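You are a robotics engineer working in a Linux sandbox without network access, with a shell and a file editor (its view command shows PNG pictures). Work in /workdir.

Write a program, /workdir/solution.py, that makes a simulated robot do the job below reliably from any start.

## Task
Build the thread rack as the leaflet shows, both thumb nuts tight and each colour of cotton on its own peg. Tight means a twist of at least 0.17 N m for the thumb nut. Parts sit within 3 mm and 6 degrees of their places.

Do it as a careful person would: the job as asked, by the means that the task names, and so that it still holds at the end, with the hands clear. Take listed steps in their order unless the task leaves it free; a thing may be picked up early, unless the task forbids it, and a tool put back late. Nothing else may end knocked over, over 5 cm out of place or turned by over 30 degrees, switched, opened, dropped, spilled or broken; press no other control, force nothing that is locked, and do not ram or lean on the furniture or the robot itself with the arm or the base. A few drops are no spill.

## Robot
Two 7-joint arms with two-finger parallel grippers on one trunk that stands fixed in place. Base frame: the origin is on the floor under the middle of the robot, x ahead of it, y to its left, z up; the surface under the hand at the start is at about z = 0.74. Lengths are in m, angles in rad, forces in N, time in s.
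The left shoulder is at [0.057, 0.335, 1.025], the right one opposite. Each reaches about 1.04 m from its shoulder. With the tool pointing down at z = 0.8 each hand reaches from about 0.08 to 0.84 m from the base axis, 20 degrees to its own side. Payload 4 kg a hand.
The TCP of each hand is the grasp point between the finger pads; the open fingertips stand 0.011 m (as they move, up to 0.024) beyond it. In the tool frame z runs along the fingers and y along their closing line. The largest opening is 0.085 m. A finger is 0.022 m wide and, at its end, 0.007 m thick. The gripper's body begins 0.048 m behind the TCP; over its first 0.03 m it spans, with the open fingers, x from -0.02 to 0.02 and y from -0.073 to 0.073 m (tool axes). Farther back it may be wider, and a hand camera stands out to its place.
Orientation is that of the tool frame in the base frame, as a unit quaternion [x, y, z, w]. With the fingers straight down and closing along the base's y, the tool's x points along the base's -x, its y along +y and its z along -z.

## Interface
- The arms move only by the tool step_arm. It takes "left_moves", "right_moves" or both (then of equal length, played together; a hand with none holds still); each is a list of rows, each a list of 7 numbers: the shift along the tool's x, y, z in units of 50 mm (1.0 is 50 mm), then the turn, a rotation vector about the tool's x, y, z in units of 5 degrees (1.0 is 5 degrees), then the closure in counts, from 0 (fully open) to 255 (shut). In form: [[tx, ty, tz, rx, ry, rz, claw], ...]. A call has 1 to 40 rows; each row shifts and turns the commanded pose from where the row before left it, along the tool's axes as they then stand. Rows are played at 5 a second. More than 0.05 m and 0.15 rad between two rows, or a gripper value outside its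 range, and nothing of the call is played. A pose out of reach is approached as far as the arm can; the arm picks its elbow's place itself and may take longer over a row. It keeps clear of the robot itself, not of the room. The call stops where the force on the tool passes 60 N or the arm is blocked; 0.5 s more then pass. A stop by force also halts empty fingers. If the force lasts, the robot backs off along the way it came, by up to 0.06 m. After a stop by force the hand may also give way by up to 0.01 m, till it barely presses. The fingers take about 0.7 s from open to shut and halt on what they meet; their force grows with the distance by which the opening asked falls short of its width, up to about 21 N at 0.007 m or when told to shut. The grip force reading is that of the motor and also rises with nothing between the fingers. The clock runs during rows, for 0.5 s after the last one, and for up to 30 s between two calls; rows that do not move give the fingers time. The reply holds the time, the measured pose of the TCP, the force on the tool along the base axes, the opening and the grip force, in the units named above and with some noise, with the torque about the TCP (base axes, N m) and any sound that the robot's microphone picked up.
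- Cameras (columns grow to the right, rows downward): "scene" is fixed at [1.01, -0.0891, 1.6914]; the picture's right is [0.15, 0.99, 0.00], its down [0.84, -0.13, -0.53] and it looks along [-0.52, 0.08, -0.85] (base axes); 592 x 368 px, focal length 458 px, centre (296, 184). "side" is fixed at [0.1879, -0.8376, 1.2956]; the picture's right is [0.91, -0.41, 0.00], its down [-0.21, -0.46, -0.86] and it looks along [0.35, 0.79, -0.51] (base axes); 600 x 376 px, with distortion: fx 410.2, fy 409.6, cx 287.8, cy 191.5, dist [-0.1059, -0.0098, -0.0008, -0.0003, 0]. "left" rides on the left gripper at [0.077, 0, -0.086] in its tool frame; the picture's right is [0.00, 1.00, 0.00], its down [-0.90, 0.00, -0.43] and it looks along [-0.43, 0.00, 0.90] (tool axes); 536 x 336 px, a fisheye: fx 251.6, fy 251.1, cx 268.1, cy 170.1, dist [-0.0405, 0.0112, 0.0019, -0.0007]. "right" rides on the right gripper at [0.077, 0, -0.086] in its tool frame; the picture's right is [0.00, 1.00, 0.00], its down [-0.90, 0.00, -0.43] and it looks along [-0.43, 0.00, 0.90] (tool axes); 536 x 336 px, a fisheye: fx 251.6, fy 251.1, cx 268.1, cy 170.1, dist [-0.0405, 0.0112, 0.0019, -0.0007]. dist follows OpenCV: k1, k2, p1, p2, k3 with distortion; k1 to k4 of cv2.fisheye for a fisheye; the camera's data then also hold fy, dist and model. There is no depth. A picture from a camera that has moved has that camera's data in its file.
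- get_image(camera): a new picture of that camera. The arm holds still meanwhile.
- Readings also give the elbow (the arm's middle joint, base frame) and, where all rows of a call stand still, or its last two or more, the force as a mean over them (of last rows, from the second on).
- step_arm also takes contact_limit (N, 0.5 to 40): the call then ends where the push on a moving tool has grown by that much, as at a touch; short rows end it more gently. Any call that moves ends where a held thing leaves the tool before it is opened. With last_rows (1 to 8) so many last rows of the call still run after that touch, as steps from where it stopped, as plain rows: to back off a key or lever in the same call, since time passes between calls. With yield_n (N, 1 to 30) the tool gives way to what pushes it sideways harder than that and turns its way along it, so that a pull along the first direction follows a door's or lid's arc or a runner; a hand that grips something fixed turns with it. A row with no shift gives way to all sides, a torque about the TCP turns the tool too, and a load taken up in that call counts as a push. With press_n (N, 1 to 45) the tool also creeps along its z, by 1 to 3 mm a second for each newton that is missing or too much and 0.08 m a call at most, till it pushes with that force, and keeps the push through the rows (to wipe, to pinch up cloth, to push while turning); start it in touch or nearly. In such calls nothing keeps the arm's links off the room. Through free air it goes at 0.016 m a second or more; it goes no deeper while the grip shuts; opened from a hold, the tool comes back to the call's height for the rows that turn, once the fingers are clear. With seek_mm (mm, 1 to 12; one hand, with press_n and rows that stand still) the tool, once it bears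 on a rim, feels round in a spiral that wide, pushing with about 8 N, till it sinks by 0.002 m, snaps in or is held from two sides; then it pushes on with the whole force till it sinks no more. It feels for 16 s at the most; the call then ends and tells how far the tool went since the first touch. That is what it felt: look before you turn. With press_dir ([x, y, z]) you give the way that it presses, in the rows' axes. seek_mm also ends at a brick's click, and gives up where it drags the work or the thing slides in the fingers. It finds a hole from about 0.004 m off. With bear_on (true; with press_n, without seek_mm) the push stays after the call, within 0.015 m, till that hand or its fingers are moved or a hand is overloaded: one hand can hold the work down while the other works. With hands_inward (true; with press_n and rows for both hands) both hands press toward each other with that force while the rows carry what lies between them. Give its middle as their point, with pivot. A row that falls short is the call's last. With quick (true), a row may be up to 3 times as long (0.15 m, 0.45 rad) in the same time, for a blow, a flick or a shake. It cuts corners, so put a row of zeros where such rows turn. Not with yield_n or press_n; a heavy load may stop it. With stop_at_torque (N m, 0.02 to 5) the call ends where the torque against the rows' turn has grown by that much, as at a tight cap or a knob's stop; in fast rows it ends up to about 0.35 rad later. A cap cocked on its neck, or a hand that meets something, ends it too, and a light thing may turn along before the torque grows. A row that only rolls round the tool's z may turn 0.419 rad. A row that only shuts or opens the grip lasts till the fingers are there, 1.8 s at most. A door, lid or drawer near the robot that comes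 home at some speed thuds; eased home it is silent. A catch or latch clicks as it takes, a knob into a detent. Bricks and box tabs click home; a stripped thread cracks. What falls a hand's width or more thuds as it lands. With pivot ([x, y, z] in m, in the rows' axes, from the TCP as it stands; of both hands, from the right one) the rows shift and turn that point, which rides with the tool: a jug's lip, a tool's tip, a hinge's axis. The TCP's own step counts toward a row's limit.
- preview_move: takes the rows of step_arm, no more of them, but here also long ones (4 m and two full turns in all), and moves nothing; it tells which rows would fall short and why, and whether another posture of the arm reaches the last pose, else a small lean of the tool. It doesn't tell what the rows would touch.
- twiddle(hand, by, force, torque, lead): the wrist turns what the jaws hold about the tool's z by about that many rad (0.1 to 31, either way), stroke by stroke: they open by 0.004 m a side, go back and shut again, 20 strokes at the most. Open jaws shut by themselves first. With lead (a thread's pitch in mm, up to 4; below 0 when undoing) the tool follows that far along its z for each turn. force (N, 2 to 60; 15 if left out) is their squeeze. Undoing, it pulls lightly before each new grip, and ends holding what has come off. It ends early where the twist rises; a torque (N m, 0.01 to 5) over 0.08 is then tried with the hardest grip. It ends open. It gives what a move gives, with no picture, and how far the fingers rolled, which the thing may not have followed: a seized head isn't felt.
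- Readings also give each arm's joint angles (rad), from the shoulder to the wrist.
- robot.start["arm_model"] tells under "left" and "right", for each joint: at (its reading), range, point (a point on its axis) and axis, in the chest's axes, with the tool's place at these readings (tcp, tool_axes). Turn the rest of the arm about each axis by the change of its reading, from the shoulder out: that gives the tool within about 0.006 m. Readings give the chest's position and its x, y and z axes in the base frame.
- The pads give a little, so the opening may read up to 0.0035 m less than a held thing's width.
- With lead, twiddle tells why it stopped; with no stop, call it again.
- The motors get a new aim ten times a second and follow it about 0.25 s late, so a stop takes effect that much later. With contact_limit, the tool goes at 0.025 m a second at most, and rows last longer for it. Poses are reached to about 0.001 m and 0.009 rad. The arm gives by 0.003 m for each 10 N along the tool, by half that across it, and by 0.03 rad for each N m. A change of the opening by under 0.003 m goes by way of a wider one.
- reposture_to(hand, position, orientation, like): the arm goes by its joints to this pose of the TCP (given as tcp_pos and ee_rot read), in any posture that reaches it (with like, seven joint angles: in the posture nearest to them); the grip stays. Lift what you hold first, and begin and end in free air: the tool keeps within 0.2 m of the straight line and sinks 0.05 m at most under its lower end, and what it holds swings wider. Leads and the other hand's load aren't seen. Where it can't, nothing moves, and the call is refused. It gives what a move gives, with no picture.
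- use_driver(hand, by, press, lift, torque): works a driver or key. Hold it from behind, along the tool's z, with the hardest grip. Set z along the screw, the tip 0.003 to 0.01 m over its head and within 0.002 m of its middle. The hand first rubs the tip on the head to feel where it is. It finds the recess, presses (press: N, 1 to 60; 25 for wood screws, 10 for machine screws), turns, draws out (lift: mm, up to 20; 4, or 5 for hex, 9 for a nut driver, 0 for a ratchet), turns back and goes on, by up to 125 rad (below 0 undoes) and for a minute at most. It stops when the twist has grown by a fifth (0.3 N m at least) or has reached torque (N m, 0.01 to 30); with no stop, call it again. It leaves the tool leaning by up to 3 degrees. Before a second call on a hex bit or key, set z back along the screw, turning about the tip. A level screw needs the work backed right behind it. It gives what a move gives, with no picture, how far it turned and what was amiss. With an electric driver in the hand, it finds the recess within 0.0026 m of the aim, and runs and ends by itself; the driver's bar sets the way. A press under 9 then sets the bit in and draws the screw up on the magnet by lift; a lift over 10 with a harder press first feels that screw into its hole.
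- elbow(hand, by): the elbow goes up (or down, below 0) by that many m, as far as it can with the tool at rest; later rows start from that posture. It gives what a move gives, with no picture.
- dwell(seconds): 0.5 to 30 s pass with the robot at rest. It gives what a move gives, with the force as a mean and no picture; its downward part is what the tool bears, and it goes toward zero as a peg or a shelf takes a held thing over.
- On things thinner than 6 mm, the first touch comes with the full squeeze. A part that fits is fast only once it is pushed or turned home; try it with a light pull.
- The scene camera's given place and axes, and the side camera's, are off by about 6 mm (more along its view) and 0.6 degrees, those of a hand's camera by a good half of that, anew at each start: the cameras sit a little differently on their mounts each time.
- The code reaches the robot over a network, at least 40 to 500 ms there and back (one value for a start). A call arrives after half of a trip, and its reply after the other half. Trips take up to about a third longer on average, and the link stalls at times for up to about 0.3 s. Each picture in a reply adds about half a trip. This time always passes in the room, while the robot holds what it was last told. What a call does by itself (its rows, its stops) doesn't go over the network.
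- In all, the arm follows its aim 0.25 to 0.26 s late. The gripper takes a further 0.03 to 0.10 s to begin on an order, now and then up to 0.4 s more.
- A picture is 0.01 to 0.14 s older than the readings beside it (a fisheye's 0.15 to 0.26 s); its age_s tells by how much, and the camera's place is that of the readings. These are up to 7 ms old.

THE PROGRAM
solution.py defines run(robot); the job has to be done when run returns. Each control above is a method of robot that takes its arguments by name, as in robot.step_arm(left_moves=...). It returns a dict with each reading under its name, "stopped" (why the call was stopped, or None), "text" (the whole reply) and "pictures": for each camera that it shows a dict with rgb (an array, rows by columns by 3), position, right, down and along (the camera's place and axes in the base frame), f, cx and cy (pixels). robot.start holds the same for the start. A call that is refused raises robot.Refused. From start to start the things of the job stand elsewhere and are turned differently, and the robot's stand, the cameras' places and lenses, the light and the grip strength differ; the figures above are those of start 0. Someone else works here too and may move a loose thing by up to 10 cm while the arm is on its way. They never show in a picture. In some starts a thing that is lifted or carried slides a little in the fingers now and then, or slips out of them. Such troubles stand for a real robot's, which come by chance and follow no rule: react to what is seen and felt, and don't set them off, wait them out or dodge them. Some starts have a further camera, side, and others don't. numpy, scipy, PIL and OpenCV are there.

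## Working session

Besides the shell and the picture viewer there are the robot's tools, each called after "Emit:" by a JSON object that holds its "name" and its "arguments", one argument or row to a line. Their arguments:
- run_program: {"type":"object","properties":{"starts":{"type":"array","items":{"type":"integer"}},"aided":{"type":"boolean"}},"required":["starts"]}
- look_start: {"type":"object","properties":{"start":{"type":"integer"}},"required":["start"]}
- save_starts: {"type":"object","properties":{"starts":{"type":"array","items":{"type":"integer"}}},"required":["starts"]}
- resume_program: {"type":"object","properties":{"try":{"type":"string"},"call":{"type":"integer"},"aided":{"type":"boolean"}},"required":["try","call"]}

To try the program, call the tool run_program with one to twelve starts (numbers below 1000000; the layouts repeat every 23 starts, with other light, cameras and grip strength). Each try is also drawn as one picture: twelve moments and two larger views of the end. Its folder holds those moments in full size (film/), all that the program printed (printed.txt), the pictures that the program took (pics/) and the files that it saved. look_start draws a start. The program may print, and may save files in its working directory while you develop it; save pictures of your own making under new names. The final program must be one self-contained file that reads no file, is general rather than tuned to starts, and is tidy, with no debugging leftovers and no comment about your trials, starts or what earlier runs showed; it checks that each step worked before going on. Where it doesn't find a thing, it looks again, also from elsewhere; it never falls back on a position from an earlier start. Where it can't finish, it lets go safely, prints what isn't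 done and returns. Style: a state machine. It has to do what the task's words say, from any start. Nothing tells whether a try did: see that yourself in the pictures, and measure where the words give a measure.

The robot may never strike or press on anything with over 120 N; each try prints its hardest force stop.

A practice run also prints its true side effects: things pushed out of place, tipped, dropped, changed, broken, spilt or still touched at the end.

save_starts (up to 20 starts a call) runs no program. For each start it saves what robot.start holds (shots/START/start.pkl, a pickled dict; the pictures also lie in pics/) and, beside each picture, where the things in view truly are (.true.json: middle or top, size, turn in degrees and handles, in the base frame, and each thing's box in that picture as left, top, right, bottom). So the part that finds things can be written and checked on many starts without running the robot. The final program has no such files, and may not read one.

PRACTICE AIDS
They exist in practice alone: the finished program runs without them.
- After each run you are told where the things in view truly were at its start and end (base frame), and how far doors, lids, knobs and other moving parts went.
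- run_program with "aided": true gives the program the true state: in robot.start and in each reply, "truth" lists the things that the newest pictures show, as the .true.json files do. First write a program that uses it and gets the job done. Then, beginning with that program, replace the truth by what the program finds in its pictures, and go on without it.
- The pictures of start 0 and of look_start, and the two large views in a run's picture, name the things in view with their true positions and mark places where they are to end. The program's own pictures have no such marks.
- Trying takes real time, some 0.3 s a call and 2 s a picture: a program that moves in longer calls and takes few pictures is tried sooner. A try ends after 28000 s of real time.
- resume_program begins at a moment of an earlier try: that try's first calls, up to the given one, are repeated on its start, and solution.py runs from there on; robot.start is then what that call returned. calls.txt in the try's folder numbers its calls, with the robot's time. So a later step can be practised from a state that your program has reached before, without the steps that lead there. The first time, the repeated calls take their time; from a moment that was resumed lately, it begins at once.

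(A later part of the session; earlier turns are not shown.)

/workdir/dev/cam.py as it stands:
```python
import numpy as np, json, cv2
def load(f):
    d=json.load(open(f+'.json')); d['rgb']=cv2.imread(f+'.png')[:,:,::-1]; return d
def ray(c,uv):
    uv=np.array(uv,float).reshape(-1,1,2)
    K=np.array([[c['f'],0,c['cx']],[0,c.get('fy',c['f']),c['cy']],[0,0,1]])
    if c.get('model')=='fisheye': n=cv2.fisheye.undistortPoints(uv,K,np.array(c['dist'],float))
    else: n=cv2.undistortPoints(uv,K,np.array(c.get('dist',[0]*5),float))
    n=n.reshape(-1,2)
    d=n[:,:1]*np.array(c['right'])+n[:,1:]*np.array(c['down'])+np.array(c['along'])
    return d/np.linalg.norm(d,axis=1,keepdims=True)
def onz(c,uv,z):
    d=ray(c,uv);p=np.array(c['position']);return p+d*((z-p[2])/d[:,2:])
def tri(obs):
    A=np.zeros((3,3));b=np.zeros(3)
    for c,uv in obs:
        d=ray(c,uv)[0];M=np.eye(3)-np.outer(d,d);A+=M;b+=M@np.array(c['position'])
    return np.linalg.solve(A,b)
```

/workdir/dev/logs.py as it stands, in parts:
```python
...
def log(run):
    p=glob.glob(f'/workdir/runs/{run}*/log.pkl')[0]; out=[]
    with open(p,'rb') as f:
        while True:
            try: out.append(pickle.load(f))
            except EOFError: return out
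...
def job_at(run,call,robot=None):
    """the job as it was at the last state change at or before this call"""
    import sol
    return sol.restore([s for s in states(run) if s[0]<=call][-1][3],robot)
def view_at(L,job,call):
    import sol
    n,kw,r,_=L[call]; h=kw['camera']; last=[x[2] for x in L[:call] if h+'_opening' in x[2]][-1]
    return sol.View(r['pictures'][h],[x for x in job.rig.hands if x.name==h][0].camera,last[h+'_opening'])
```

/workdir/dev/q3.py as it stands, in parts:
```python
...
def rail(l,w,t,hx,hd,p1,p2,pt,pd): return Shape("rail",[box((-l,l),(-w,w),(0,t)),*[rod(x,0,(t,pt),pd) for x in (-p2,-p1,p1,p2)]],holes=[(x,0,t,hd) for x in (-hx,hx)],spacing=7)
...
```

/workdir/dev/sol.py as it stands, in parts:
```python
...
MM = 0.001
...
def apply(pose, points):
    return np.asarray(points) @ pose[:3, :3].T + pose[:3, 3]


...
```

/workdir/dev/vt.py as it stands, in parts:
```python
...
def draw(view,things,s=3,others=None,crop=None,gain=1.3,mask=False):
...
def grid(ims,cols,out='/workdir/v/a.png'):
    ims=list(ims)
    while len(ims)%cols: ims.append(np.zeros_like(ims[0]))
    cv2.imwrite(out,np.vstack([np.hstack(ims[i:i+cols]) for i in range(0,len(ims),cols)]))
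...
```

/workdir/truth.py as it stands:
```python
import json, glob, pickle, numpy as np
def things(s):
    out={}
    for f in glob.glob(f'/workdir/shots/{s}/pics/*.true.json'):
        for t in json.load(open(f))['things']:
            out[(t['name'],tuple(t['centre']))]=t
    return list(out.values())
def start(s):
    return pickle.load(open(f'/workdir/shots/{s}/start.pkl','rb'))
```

```bash
cd /workdir && grep -n "white reel" -A70 runs/014_start7/printed.txt | cut -c1-200 | head -110; cat runs/015_start7/notes.txt | cut -c1-330 | tail -40
```

```text
434: 965.4 c557 p205 == plan white reel cpu 58
435: 965.4 c557 p205 plan white reel right 1.27 pitch 0.00 grip [ 0.   0.  38.2] from [525.8 -82.7 776. ] stop None
436: 965.4 c557 p205 == pick white reel cpu 58
437: 971.3 c559 p206 confirm white reel 0.56 103 [ 0.2  0.1  0.   0.  -0.  -0. ]
438- 974.9 c560 p206 down None [-0.7 -0.2  0.9  0.1 -0.1  0. ] [ 0.3 -0.2  0.3]
439- 976.3 c561 p206 shut 25.70 [0.4 0.1 0.2]
440: 978.9 c563 p207 hold white reel firm 0.53 76 [-0.3  0.1  0.4  0.6 -0.6  0. ] loose 0.53 [-0.8  0.1  0.9  0.6 -0.9  0. ]
441: 978.9 c563 p207 == place white reel cpu 58
442: 983.3 c565 p208 hold white reel firm 0.54 75 [-0.6  0.3  0.7  0.5 -0.8  0. ] loose 0.54 [-1.1  0.3  1.4  0.6 -0.9  0. ]
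443- 983.3 c565 p208 confirm base 0.64 610 [ 0.9 -0.4  0.   0.  -0.   0.5]
444- 983.3 c565 p208   refit top rail 0.71 126 [ 0.   0.1  0.1 -0.2 -0.   0.1] off [0.2 0.1 1.7 0.2 0.1 1.8]
445- 986.3 c566 p208 lower None [ 0.3  0.6 26.  -0.1 -0.2  0.2] [ 0.7  0.7 -1. ] [-2.  6.  0.]
446: 986.3 c567 p209 hold white reel firm 0.53 75 [-0.6  0.3  0.7  0.2 -0.8  0. ] loose 0.54 [-1.1  0.3  1.4  0.4 -1.   0. ]
447- 986.3 c567 p209 confirm base 0.63 504 [-0.3  0.3 -0.   0.  -0.  -0.5]
448- 986.3 c567 p209   refit top rail 0.72 186 [-0.1  0.1  0.  -0.1 -0.   0.3] off [-0.1  0.2  1.6  0.8  0.3  1.9]
449- 988.5 c568 p209 peck [0. 0. 0.] [ 0.2  0.3 25.7 -0.1 -0.1 -0.2]
450- 990.1 c569 p209 lower stopped in row 3 (right hand): [ 0.3  0.2 25.7  0.  -0.1 -0.2] [-0.4 -0.3  0.4] [-1.  0.  4.]
451: 991.5 c571 p210 hold white reel firm 0.52 78 [-0.6  0.3  0.7  0.2 -0.8  0. ] loose 0.53 [-1.1  0.3  1.3  0.3 -0.9  0. ]
452- 991.5 c571 p210 confirm base 0.63 487 [-0.1 -0.1 -0.  -0.  -0.   0. ]
453- 991.5 c571 p210   refit top rail 0.73 124 [-0.1 -0.  -0.   0.1 -0.1 -0.3] off [0.3 0.3 1.4 0.3 0.3 2. ]
454- 993.7 c572 p210 peck [0. 0. 0.] [ 0.5  0.1 25.9  0.2  0.1  0.1]
455- 995.3 c573 p210 lower stopped in row 3 (right hand): [ 0.5  0.1 25.9  0.3  0.2  0.1] [ 0.1 -0.6  0.6] [1. 1. 0.]
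456: 996.7 c575 p211 hold white reel firm 0.51 78 [-0.6  0.4  0.7  0.2 -0.8  0. ] loose 0.53 [-1.1  0.3  1.3  0.3 -0.9  0. ]
457- 996.7 c575 p211 confirm base 0.64 495 [ 0.  0. -0.  0. -0. -0.]
458- 996.7 c575 p211   refit top rail 0.74 122 [ 0.1 -0.1 -0.   0.1 -0.  -0. ] off [0.3 0.2 1.3 0.2 0.2 2. ]
459- 998.9 c576 p211 peck [0.6 0.7 0. ] [ 0.1  0.1 26.1 -0.4  0.1  0.1]
460-1000.4 c577 p211 lower stopped in row 3 (right hand): [-0.4  0.1 26.1 -0.4  0.2  0.1] [-0.4 -0.3  0.1] [ 0.  2. -1.]
461:1001.9 c579 p212 hold white reel firm 0.52 76 [-0.6  0.3  0.7  0.2 -0.9  0. ] loose 0.53 [-1.   0.3  1.2  0.3 -1.   0. ]
462-1001.9 c579 p212 confirm base 0.64 502 [-0.1  0.1 -0.   0.  -0.  -0. ]
463-1001.9 c579 p212   refit top rail 0.75 120 [ 0.   0.  -0.   0.1 -0.   0. ] off [0.3 0.2 1.2 0.2 0.2 2.1]
464-1004.1 c580 p212 peck [-0.5  0.7  0. ] [ 0.4 -0.5 25.6  0.1 -0.3  0.2]
465-1005.7 c581 p212 lower stopped in row 3 (right hand): [-0.1 -0.7 25.3  0.  -0.2  0.1] [-1.  -0.2 -0.3] [ 0.  3. -1.]
466:1007.1 c583 p213 hold white reel firm 0.52 76 [-0.6  0.3  0.7  0.2 -0.8  0. ] loose 0.53 [-1.1  0.3  1.3  0.3 -1.   0. ]
467-1007.1 c583 p213 confirm base 0.63 506 [ 0.2 -0.2 -0.   0.  -0.  -0. ]
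468-1007.1 c583 p213   refit top rail 0.73 126 [-0.1 -0.1 -0.   0.1 -0.   0. ] off [0.2 0.3 1.1 0.2 0.3 2.1]
469-1009.4 c584 p213 peck [-0.9 -0.2  0. ] [-0.1  1.  25.7  0.1 -0.3  0.1]
470-1010.9 c585 p213 lower stopped in row 3 (right hand): [ 0.4  0.5 25.7  0.1 -0.3  0.1] [0.3 0.1 0.3] [1. 1. 1.]
471:1012.3 c587 p214 hold white reel firm 0.52 78 [-0.6  0.4  0.7  0.2 -0.8  0. ] loose 0.54 [-1.1  0.3  1.4  0.4 -0.9  0. ]
472-1012.3 c587 p214 confirm base 0.62 508 [-0.1  0.1  0.   0.  -0.  -0. ]
473-1012.3 c587 p214   refit top rail 0.70 133 [ 0.2  0.1 -0.   0.  -0.   0. ] off [0.3 0.1 1.  0.4 0.1 2.2]
474-1014.5 c588 p214 peck [-0.  -0.9  0. ] [-0.6 -0.3 25.1 -0.2  0.2 -0.5]
475-1019.7 c589 p214 lower stopped in row 21 (right hand) [-0.3 -0.4 -0.6 -0.2  0.2 -0.5] [ 1.  -0.3  0.8] [-1.  1.  5.]
476:1019.7 c590 p215 hold white reel firm 0.38 75 [ 0.1  0.6  0.3 -0.3 -0.2  0. ] loose 0.38 [-0.1  0.6  0.4 -0.3 -0.5  0. ]
477-1019.7 c590 p215 in? [ 0.5 -0.8 -0.4]
478:1019.7 c590 p215 == check white reel cpu 60
479-1024.6 c593 p216 confirm base 0.60 749 [ 0.1 -0.1 -0.   0.   0.  -0.1]
480-1024.6 c593 p216   refit top rail 0.59 175 [ 0.1  0.2  0.1 -0.9  0.   0.1] off [0.4 0.  1.2 0.7 0.1 2.2]
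481:1024.6 c593 p216   refit white reel 0.57 102 [ 0.3  0.4  2.7 -1.  -2.1 -0. ] off [ 0.4 -0.3  2.7]
482:white reel: the white reel does not sit in its place
483:1024.6 c593 p216 == search_near white reel cpu 60
484-1041.2 c605 p222 confirm tie bar 0.88 501 [-0.1  0.1 -0.  -0.   0.  -0.1]
485-1041.2 c605 p222 confirm brown reel 0.67 286 [ 0.2  0.  -0.   0.  -0.  -0. ]
486-1041.2 c605 p222 confirm grey reel 0.65 421 [-0.3  0.2 -0.   0.  -0.  -0. ]
487-1041.2 c605 p222 confirm teal reel 0.64 425 [ 0.1  0.  -0.   0.  -0.  -0. ]
488-1041.2 c605 p222 confirm pink reel 0.67 283 [-0.1 -0.  -0.  -0.   0.  -0. ]
489-1041.2 c605 p222 found reel 1 []
490:1041.2 c605 p222 == search_all white reel cpu 64
491-1129.3 c661 p250 confirm tie bar 0.85 502 [-0. -0. -0. -0.  0. -0.]
492-1129.3 c661 p250 confirm purple reel 0.66 207 [-0.1 -0.1  0.  -0.  -0.   0. ]
493-1129.3 c661 p250 confirm yellow reel 0.69 396 [-0.1 -0.1 -0.   0.  -0.  -0. ]
494-1129.3 c661 p250 confirm brown reel 0.70 359 [-0.1  0.  -0.   0.  -0.  -0. ]
495-1129.3 c661 p250 confirm orange reel 0.73 398 [-0.2  0.   0.   0.  -0.  -0. ]
496-1129.3 c661 p250 confirm blue reel 0.76 221 [-0.2  0.2  0.   0.   0.  -0. ]
497-1129.3 c661 p250 confirm red reel 0.68 394 [-0. -0.  0.  0. -0. -0.]
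498-1129.3 c661 p250 confirm green reel 0.73 398 [-0.2  0.1  0.   0.  -0.   0. ]
499-1129.3 c661 p250 confirm black reel 0.69 212 [-0.1 -0.   0.  -0.  -0.   0. ]
500-1129.3 c661 p250 confirm grey reel 0.70 374 [-0. -0.  0.  0. -0. -0.]
501-1129.3 c661 p250 confirm teal reel 0.65 415 [-0.3  0.1 -0.   0.  -0.  -0. ]
502-1129.3 c661 p250 confirm pink reel 0.68 371 [ 0.   0.1 -0.   0.   0.   0. ]
503-1129.3 c661 p250 confirm thumb nut 0.60 163 [-0.  0.  0. -0. -0. -0.]
504-1129.3 c661 p250 confirm thumb nut 0.54 159 [-0.6  0.1  0.   0.  -0.  -0. ]
505-1129.3 c661 p250 found reel 1 [(0.43, [691, -1094, 757], 65)]
506:1129.3 c661 p250 == choose white reel cpu 78
507:1129.3 c661 p250 == plan white reel cpu 78
508:white reel: no way was found to carry the white reel
509:1129.3 c661 p250 == search_all white reel cpu 80
510-1231.2 c717 p278 confirm tie bar 0.83 521 [-0.2  0.  -0.   0.  -0.  -0. ]
511-1231.2 c717 p278 confirm purple reel 0.65 182 [-0.1  0.   0.  -0.   0.   0. ]
512-1231.2 c717 p278 confirm yellow reel 0.67 312 [-0.2  0.2  0.   0.  -0.  -0. ]
513-1231.2 c717 p278 confirm brown reel 0.71 364 [ 0.  -0.4  0.  -0.  -0.  -0. ]
514-1231.2 c717 p278 confirm orange reel 0.73 190 [-0.  -0.3 -0.   0.  -0.  -0. ]
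515-1231.2 c717 p278 confirm blue reel 0.68 193 [ 0.4 -0.   0.  -0.  -0.   0. ]
516-1231.2 c717 p278 confirm red reel 0.69 397 [-0.1 -0.   0.   0.  -0.   0. ]
517-1231.2 c717 p278 confirm green reel 0.68 360 [-0.2 -0.   0.   0.  -0.  -0. ]
518-1231.2 c717 p278 confirm grey reel 0.70 385 [-0. -0. -0.  0. -0. -0.]
519-1231.2 c717 p278 confirm teal reel 0.66 381 [-0.  0. -0.  0.  0.  0.]
520-1231.2 c717 p278 confirm pink reel 0.64 399 [ 0.1 -0.   0.   0.  -0.   0. ]
521-1231.2 c717 p278 confirm thumb nut 0.56 158 [-0.2  0.1  0.   0.  -0.  -0. ]
522-1231.2 c717 p278 confirm thumb nut 0.61 84 [ 0.5 -0.1 -0.   0.  -0.  -0. ]
523:1231.2 c717 p278 confirm white reel 0.48 196 [ -1.7  -0.6  -0.   -0.    0.  -13.8]
524:1231.2 c717 p278 == choose white reel cpu 82
525:1231.2 c717 p278 == plan white reel cpu 82
526:white reel: no way was found to carry the white reel
527:1231.2 c717 p278 == search_all white reel cpu 83
528-1316.7 c773 p306 confirm tie bar 0.83 592 [-0.  -0.2  0.   0.  -0.   0. ]
529-1316.7 c773 p306 confirm purple reel 0.73 286 [ 0.1  0.1  0.  -0.  -0.   0. ]
530-1316.7 c773 p306 confirm yellow reel 0.73 172 [-0.  -0.6 -0.  -0.   0.   0. ]
531-1316.7 c773 p306 confirm brown reel 0.70 410 [-0.2  0.3 -0.   0.   0.   0. ]
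532-1316.7 c773 p306 confirm orange reel 0.71 294 [ 0.   0.2  0.   0.  -0.  -0. ]
533-1316.7 c773 p306 confirm blue reel 0.71 190 [-0.1 -0.4  0.  -0.  -0.   0. ]
534-1316.7 c773 p306 confirm red reel 0.70 403 [-0.1  0.   0.   0.  -0.   0. ]
535-1316.7 c773 p306 confirm green reel 0.71 317 [ 0.1 -0.1  0.   0.  -0.  -0. ]
536-1316.7 c773 p306 confirm black reel 0.71 308 [0.  0.1 0.  0.  0.  0. ]
537-1316.7 c773 p306 confirm grey reel 0.71 387 [ 0.1 -0.   0.   0.  -0.  -0. ]
538-1316.7 c773 p306 confirm teal reel 0.69 405 [ 0.2 -0.   0.   0.  -0.  -0. ]
539-1316.7 c773 p306 confirm pink reel 0.63 390 [ 0.  0. -0.  0. -0.  0.]
540-1316.7 c773 p306 confirm thumb nut 0.60 121 [ 0.6 -0.1  0.  -0.  -0.  -0. ]
541-1316.7 c773 p306 confirm thumb nut 0.54 164 [-0.5 -0.1  0.  -0.  -0.  -0. ]
542:1316.7 c773 p306 == choose white reel cpu 85
543:1316.7 c773 p306 == plan white reel cpu 85
 305.4 c46 p26 confirm base 0.69 214 [-0.3  0.3 -0.   0.  -0.   0.1]
 326.1 c48 p26 SEEK left side [0.4 0.1 0. ] 21s [-1.5 -0.6 -2.8 -0.1 -0.6  0.7] [0.2 0.6 4.7] ['the right tool went since the first touch: [-0.0013, 0.0005, -0.0009]']
 326.1 c49 p27 hold side firm 0.68 129 [-1.4 -0.5 -2.   0.3 -1.2  0.6] loose 0.68 [-1.5 -0.5 -1.9  0.2 -1.2  0.6]
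 326.1 c49 p27 in? [-2.2 -0.9 -1.4 -2.3 -0.4 -2.2]
 329.1 c51 p28 hold side firm 0.66 129 [-0.1  0.4  0.4  0.2  0.6  0. ] loose 0.66 [ 0.1  0.4  0.2  0.2  0.6 -0. ]
 329.1 c51 p28 confirm base 0.72 213 [-0.1 -0.1 -0.   0.  -0.   0.1]
 335.7 c53 p28 SEEK left side [-0.4  0.3  0. ] 7s [ 5.3  0.9 -1.9 -0.1  1.6 -0.1] [3.1 0.5 2.9] ['the right tool went since the first touch: [0.0059, 0.0002, -0.0074]', 'stopped in row 5 (right hand): it sank and bears again, or is held from two sides; the commanded pose is now the measured one']
 335.7 c54 p29 hold side firm 0.67 129 [-1.9  0.5 -1.5  0.  -1.  -0. ] loose 0.69 [-3.3  0.5 -0.3 -0.1 -1.   0. ]
 335.7 c54 p29 in? [-3.  -0.6  6.6 -3.2 -1.  -3.1]
 338.8 c56 p30 hold side firm 0.65 129 [-1.2  0.4 -1.8  0.1 -0.9  0. ] loose 0.68 [-0.5  0.4 -3.2  0.  -0.3  0.1]
 338.8 c56 p30 confirm base 0.71 211 [-0.2  0.  -0.   0.   0.   0. ]
 358.9 c58 p30 SEEK left side [0.9 0.7 0. ] 20s [ 2.6  2.   6.5 -0.4  0.2 -0.9] [-0.5 -0.4  5. ] ['the right tool went since the first touch: [0.0011, 0.001, -0.001]']
 358.9 c59 p31 hold side firm 0.56 115 [ 0.1  1.3 -0.5 -0.1 -0.4 -0.5] loose 0.57 [ 0.2  1.3 -0.6 -0.1 -0.4 -0.5]
 358.9 c59 p31 in? [ 4.7  0.8  5.9  4.9 -0.7  6.5]
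 361.4 c61 p32 hold side firm 0.61 129 [-0.1  0.5 -0.3  0.  -0.3 -0. ] loose 0.60 [ 0.4  0.5 -0.6  0.  -0.2 -0. ]
 361.4 c61 p32 confirm base 0.72 209 [ 0.2  0.1 -0.   0.   0.  -0.2]
 381.4 c63 p32 SEEK left side [-0.5 -0.9  0. ] 20s [-1.   1.9  4.7 -0.2 -0.8  1.2] [-0.5 -0.7  5. ] ['the right tool went since the first touch: [-0.0018, 0.0015, -0.0013]']
 381.4 c64 p33 hold side firm 0.58 129 [ 0.3 -0.1 -0.  -0.2 -0.   0.3] loose 0.57 [ 1.6 -0.1 -1.1 -0.2  0.   0.3]
 381.4 c64 p33 in? [ 2.4 -0.4  1.8  2.2  1.7  5.1]
 384.1 c66 p34 hold side firm 0.57 130 [ 0.8  1.1  1.9 -0.4  1.1 -0.3] loose 0.53 [ 2.5  1.   0.6  0.1  1.2 -0.6]
 384.1 c66 p34 confirm base 0.68 212 [ 0.1  0.1 -0.   0.  -0.   0.1]
 404.1 c68 p34 SEEK left side [-0.4  0.   0. ] 20s [-4.6  2.8  4.4  0.2  0.4  0.2] [ 0.1 -0.1  4.8] ['the right tool went since the first touch: [-0.0039, 0.002, -0.0009]']
 404.1 c69 p35 hold side firm 0.58 130 [-0.4  0.5 -0.2 -0.2 -0.1  0. ] loose 0.58 [ 1.3  0.5 -1.9 -0.2  0.2  0.1]
 404.1 c69 p35 in? [-9.5  3.6  9.5 -9.6  3.7  4.4]
 404.1 c69 p35 == check left side cpu 3
 411.1 c73 p36 confirm base 0.54 475 [-0.2  0.  -0.   0.   0.  -0.3]
 411.1 c73 p36   refit left side 0.33 183 [-0.1 -0.   0.  -0.   0.1  0. ] off [-0.   0.1  0.  -0.   0.1 -0. ]
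 411.1 c73 p36   astray 0.35 [-0.1  0.3  0.8 -0.2  0.7  0.5]
 411.1 c73 p36 == choose left side cpu 3
 411.1 c73 p36 == plan right side cpu 3
 411.1 c73 p36 plan right side right 1.41 pitch 14.85 grip [ 0.  23.2 82.4] from [ 524.6 -792.6  836.3] stop None
 411.1 c73 p36 == pick right side cpu 3
 415.9 c75 p37 confirm side 0.64 204 [ 0.3  0.2  0.  -0.   0.  -0. ]
 421.2 c77 p37 down None [ 0.7  1.1  1.5 -0.1 -0.  -0.4] [0.2 0.1 0.3]
 422.6 c78 p37 shut 10.00 [-0.9  0.2  0.3]
 425.2 c80 p38 hold side firm 0.58 134 [ 0.5  0.8 -0.1  0.5 -0.7  0.1] loose 0.59 [ 0.8  0.8 -0.2  0.6 -1.1  0.1]
 425.2 c80 p38 == place right side cpu 3
 433.8 c82 p39 hold side firm 0.60 134 [ 0.4  0.8 -0.4  0.5 -0.6  0. ] loose 0.60 [ 0.7  0.8 -0.6  0.5 -1.   0. ]
 433.8 c82 p39 confirm base 0.27 373 [-0.2 -0.5 -0.  -0.  -0.   0.2]
 433.8 c82 p39 TROUBLE the base is not where it was
```

```bash
cd /workdir && cat dev/vt.py | head -60; ls runs/014_start7/pics | sed -n '200,220p'
```

```text
import sys,glob,json,time; sys.path.insert(0,'/workdir/dev'); sys.path.insert(0,'/workdir')
from sol import *
import sol
from cam import load
from truth import things as true_things
np.set_printoptions(precision=4,suppress=True,linewidth=200)
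def from_truth(t):
    n=t['name']; sh=BASE if 'base' in n else SIDE if 'side' in n else BAR if 'bar' in n else REEL
    p=level_frame([*t['centre'][:2],t['foot_top_z'][0]],np.radians(t['yaw']))
    return Thing(sh,p,colour=n.split()[0] if sh is REEL else '')
def desc(t): return '%-12s c %s yaw %7.2f tilt %6.2f low %.4f score %.2f'%(t,t.centre,np.degrees(yaw_of(t.pose)),np.degrees(tilt_of(t.pose)),apply(t.pose,t.shape.corners)[:,2].min(),t.score)
def draw(view,things,s=3,others=None,crop=None,gain=1.3,mask=False):
    im=np.clip(view.rgb[...,::-1]*float(gain),0,255).astype(np.uint8)
    if mask: im[view.free==0]=im[view.free==0]//2+np.uint8([60,0,0])
    im=cv2.resize(im,None,fx=s,fy=s,interpolation=cv2.INTER_CUBIC)
    for t in things:
        for tr in traces_of(t,[view],things if others is None else others,2):
            for p,q in zip((tr.pixels+0.5)*s-0.5,np.max(tr.strength*np.exp(-.5*(tr.offsets/.8)**2),axis=1)):
                cv2.circle(im,(int(p[0]*16),int(p[1]*16)),int(16*max(1,s/3)),(0,255,0) if q>0.4 else (0,0,255),-1,cv2.LINE_AA,4)
    if crop is not None:
        c,r=crop; uv=(view.project(np.array(c))+0.5)*s; r=int(r*s); im=cv2.getRectSubPix(im,(2*r,2*r),tuple(float(x) for x in uv))
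    return im
def grid(ims,cols,out='/workdir/v/a.png'):
    ims=list(ims)
    while len(ims)%cols: ims.append(np.zeros_like(ims[0]))
    cv2.imwrite(out,np.vstack([np.hstack(ims[i:i+cols]) for i in range(0,len(ims),cols)]))
def edge_report(pairs,others,minn=8):
    from collections import defaultdict
    D=defaultdict(list)
    for t,views in pairs:
      for tr in traces_of(t,views,others,4):
        loc=apply(inverse(t.pose),tr.points)/MM; pull=tr.pull@t.pose[:3,:3]*MM
        k=np.argmax(tr.strength*np.exp(-.5*(tr.offsets/2.5)**2),1); i=np.arange(len(k)); off=tr.offsets[i,k]; st=tr.strength[i,k]
        E=t.shape.edges
        for p,g,o,s in zip(loc,pull,off,st):
            j=np.argmin(np.linalg.norm(E[:,:3]/MM-p,axis=1))
            if s<0.4 or np.linalg.norm(E[j,:3]/MM-p)>0.01: continue
            ax=np.argmax(np.abs(E[j,3:6]))
            if abs(E[j,3+ax])<0.9999: continue
            D[tuple('*' if a==ax else round(float(p[a]),1) for a in range(3))].append((*g,o))
    for key in sorted(D,key=str):
        A=np.array(D[key])
        if len(A)<minn: continue
        w=np.ones(len(A))
        for it in range(8):
            x=np.linalg.solve((A[:,:3].T*w)@A[:,:3]+np.eye(3)*0.3,(A[:,:3].T*w)@A[:,3]); r=A[:,3]-A[:,:3]@x; w=1/(1+(r/0.5)**2)
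        print(key,len(A),x.round(2),round(float(np.median(abs(r))),2))
SHAPES={s.name:s for s in (SLOTTED,PINS,BASE,BOARD,LEAFLET,SIDE,RAIL,BAR,REEL,NUT)}
def cached(s):
    import pickle
    c,V,F=pickle.load(open(f'/workdir/dev/cache/{s}.pkl','rb')); return c,V,[Thing(SHAPES[n],p) for n,p in F]
def ortho(V,pose,xs,ys,pitch=0.001,power=12):
    a=np.arange(*xs,pitch); b=np.arange(*ys,pitch)[::-1]; A,B=np.meshgrid(a,b); P=apply(pose,np.dstack([A,B,0*A])); tot=0; W=0
    for v in V:
        uv=v.project(P); e=v.pose[:3,3]; d=np.linalg.norm(P-e,axis=-1); w=(np.abs((e-pose[:3,3])@pose[:3,2])/d*0.3/d)**power*v.sample(uv,v.free)
        tot=tot+w[...,None]*v.sample(uv); W=W+w
    return np.clip(1.25*tot/(W[...,None]+1e-30),0,255).astype(np.uint8)[...,::-1].copy()
def cached_all(s):
    import pickle
    c,V,_=cached(s); K=[Thing(SHAPES[n],p) for n,p in pickle.load(open(f'/workdir/dev/cache/{s}_all.pkl','rb'))]; tt=true_things(s)
1110_right.png
1112_right.json
1112_right.png
1114_right.json
1114_right.png
111_right.json
111_right.png
113_right.json
113_right.png
115_right.json
115_right.png
119_left.json
119_left.png
122_left.json
122_left.png
124_left.json
124_left.png
127_left.json
127_left.png
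129_left.json
129_left.png
```

```bash
cd /workdir && cat > dev/r3.py <<'E'
from vt import *
from logs import *
L=log('014_start7'); ims=[]
for c in (567,571,593):
    job=job_at('014_start7',c); v=view_at(L,job,c); rail=job.rack.steps[5].part
    for x in (-66,-22):
        ims.append(draw(v,[],s=8,crop=(apply(rail.pose,[x*MM,0,.028]),32),gain=1.4))
grid(ims,3)
E
cd dev && python3 r3.py
```

```text
(no output)
```

View /workdir/v/a.png

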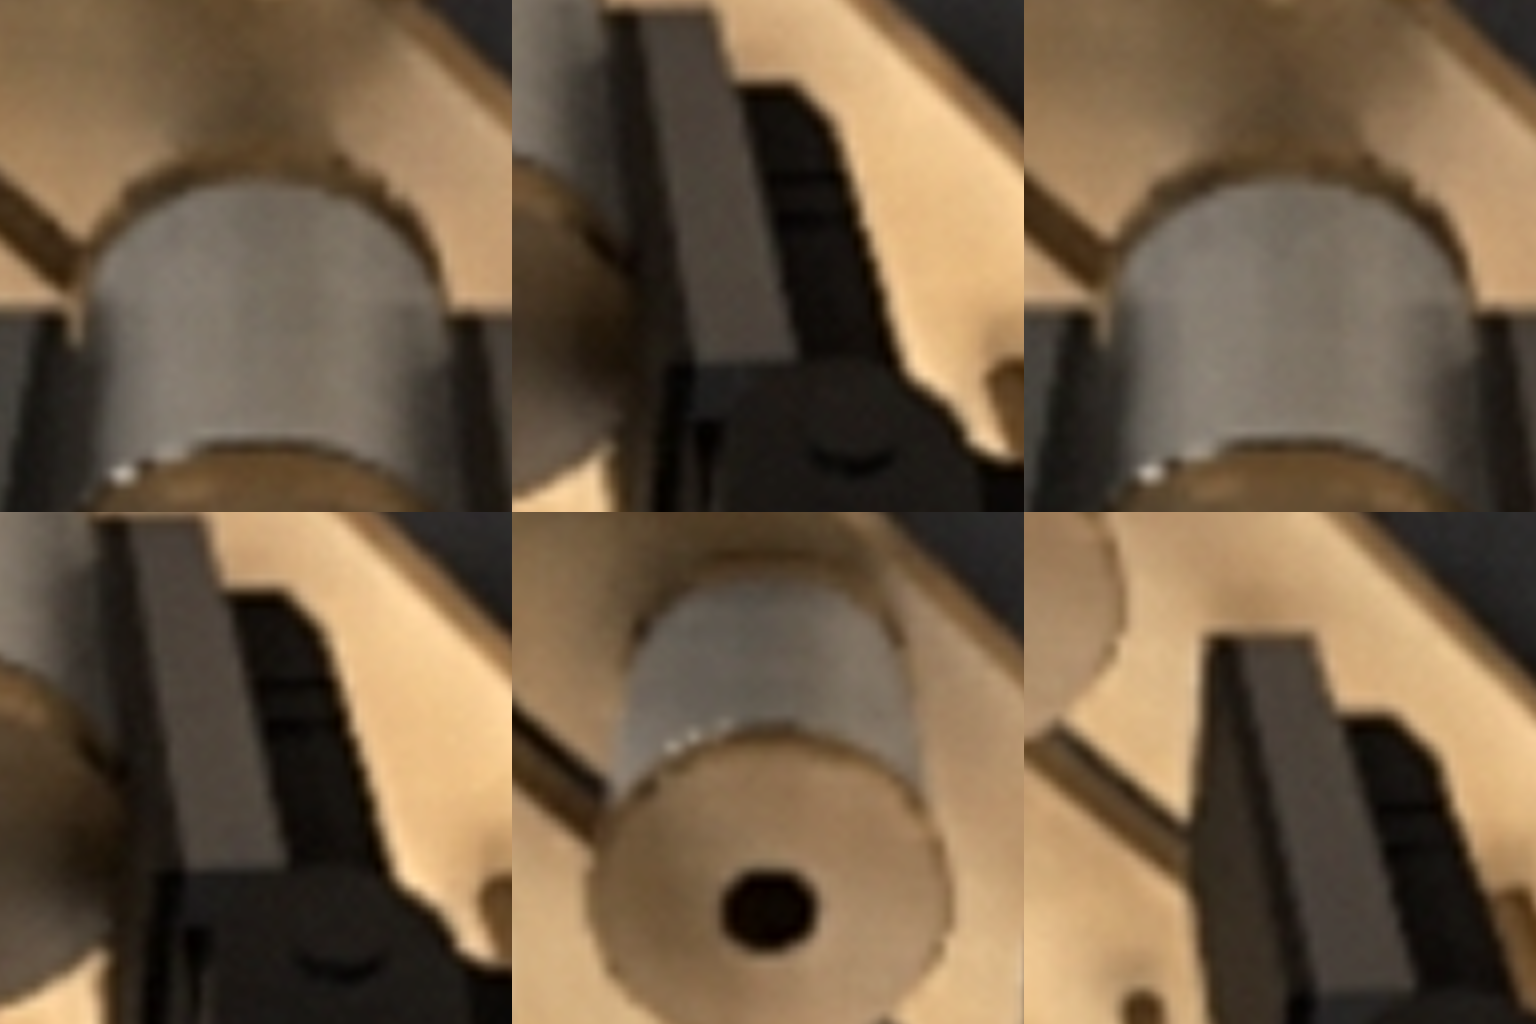

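```bash
cd /workdir && cat > dev/r3.py <<'E'
from vt import *
from logs import *
L=log('014_start7'); ims=[]
for c in (565,):
    job=job_at('014_start7',c); v=view_at(L,job,c); rail=job.rack.steps[5].part
    cv2.imwrite('/workdir/v/a.png',draw(v,[s.part for s in job.rack.steps if s.part],s=3,gain=1.4))
E
cd dev && python3 r3.py
```

```text
(no output)
```

View /workdir/v/a.png

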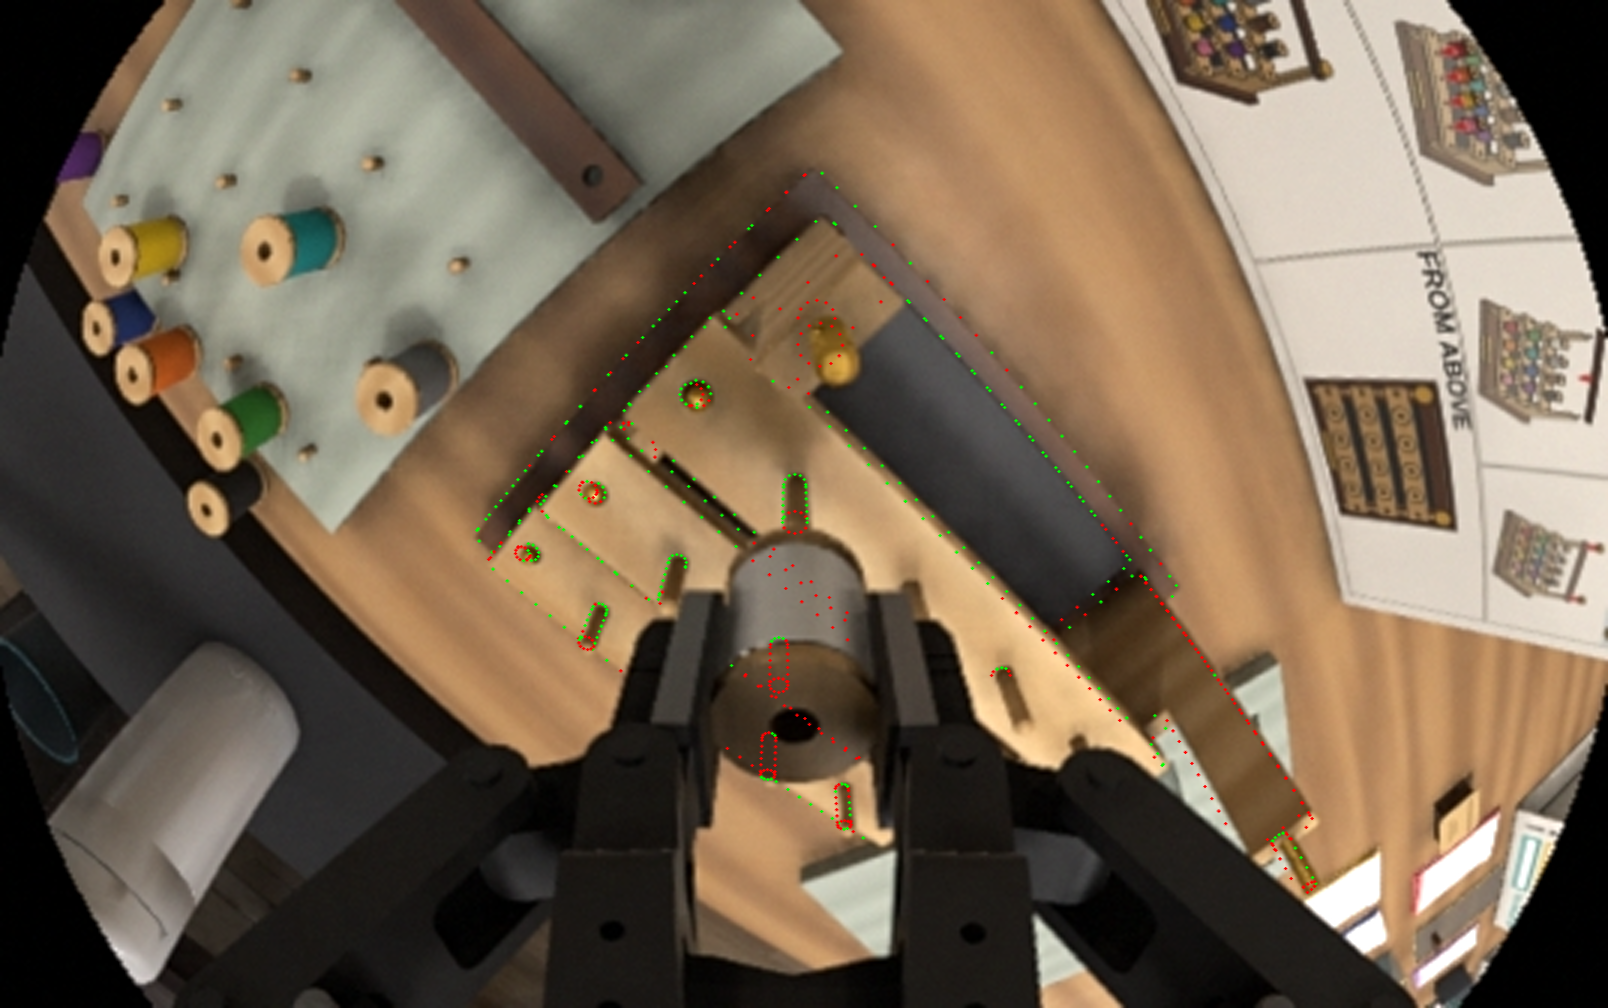

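```bash
cd /workdir && cat > dev/r3.py <<'E'
from vt import *
from logs import *
L=log('014_start7'); ims=[]
job=job_at('014_start7',594); S=job.rack.steps
calls=[c for c in range(594,606) if L[c][0]=='get_image']
for c in calls[:6]:
    v=view_at(L,job,c)
    for part,p in ((S[5].part,[.022,0,.026]),(S[5].part,[-.022,0,.026]),(S[1].part,[0,.078,.172]),(S[2].part,[0,.078,.172])):
        ims.append(draw(v,[part],s=8,crop=(apply(part.pose,p),20),gain=1.3))
grid([ims[4*j+i] for i in range(4) for j in range(len(calls[:6]))],6)
E
cd dev && python3 r3.py
```

```text
(no output)
```

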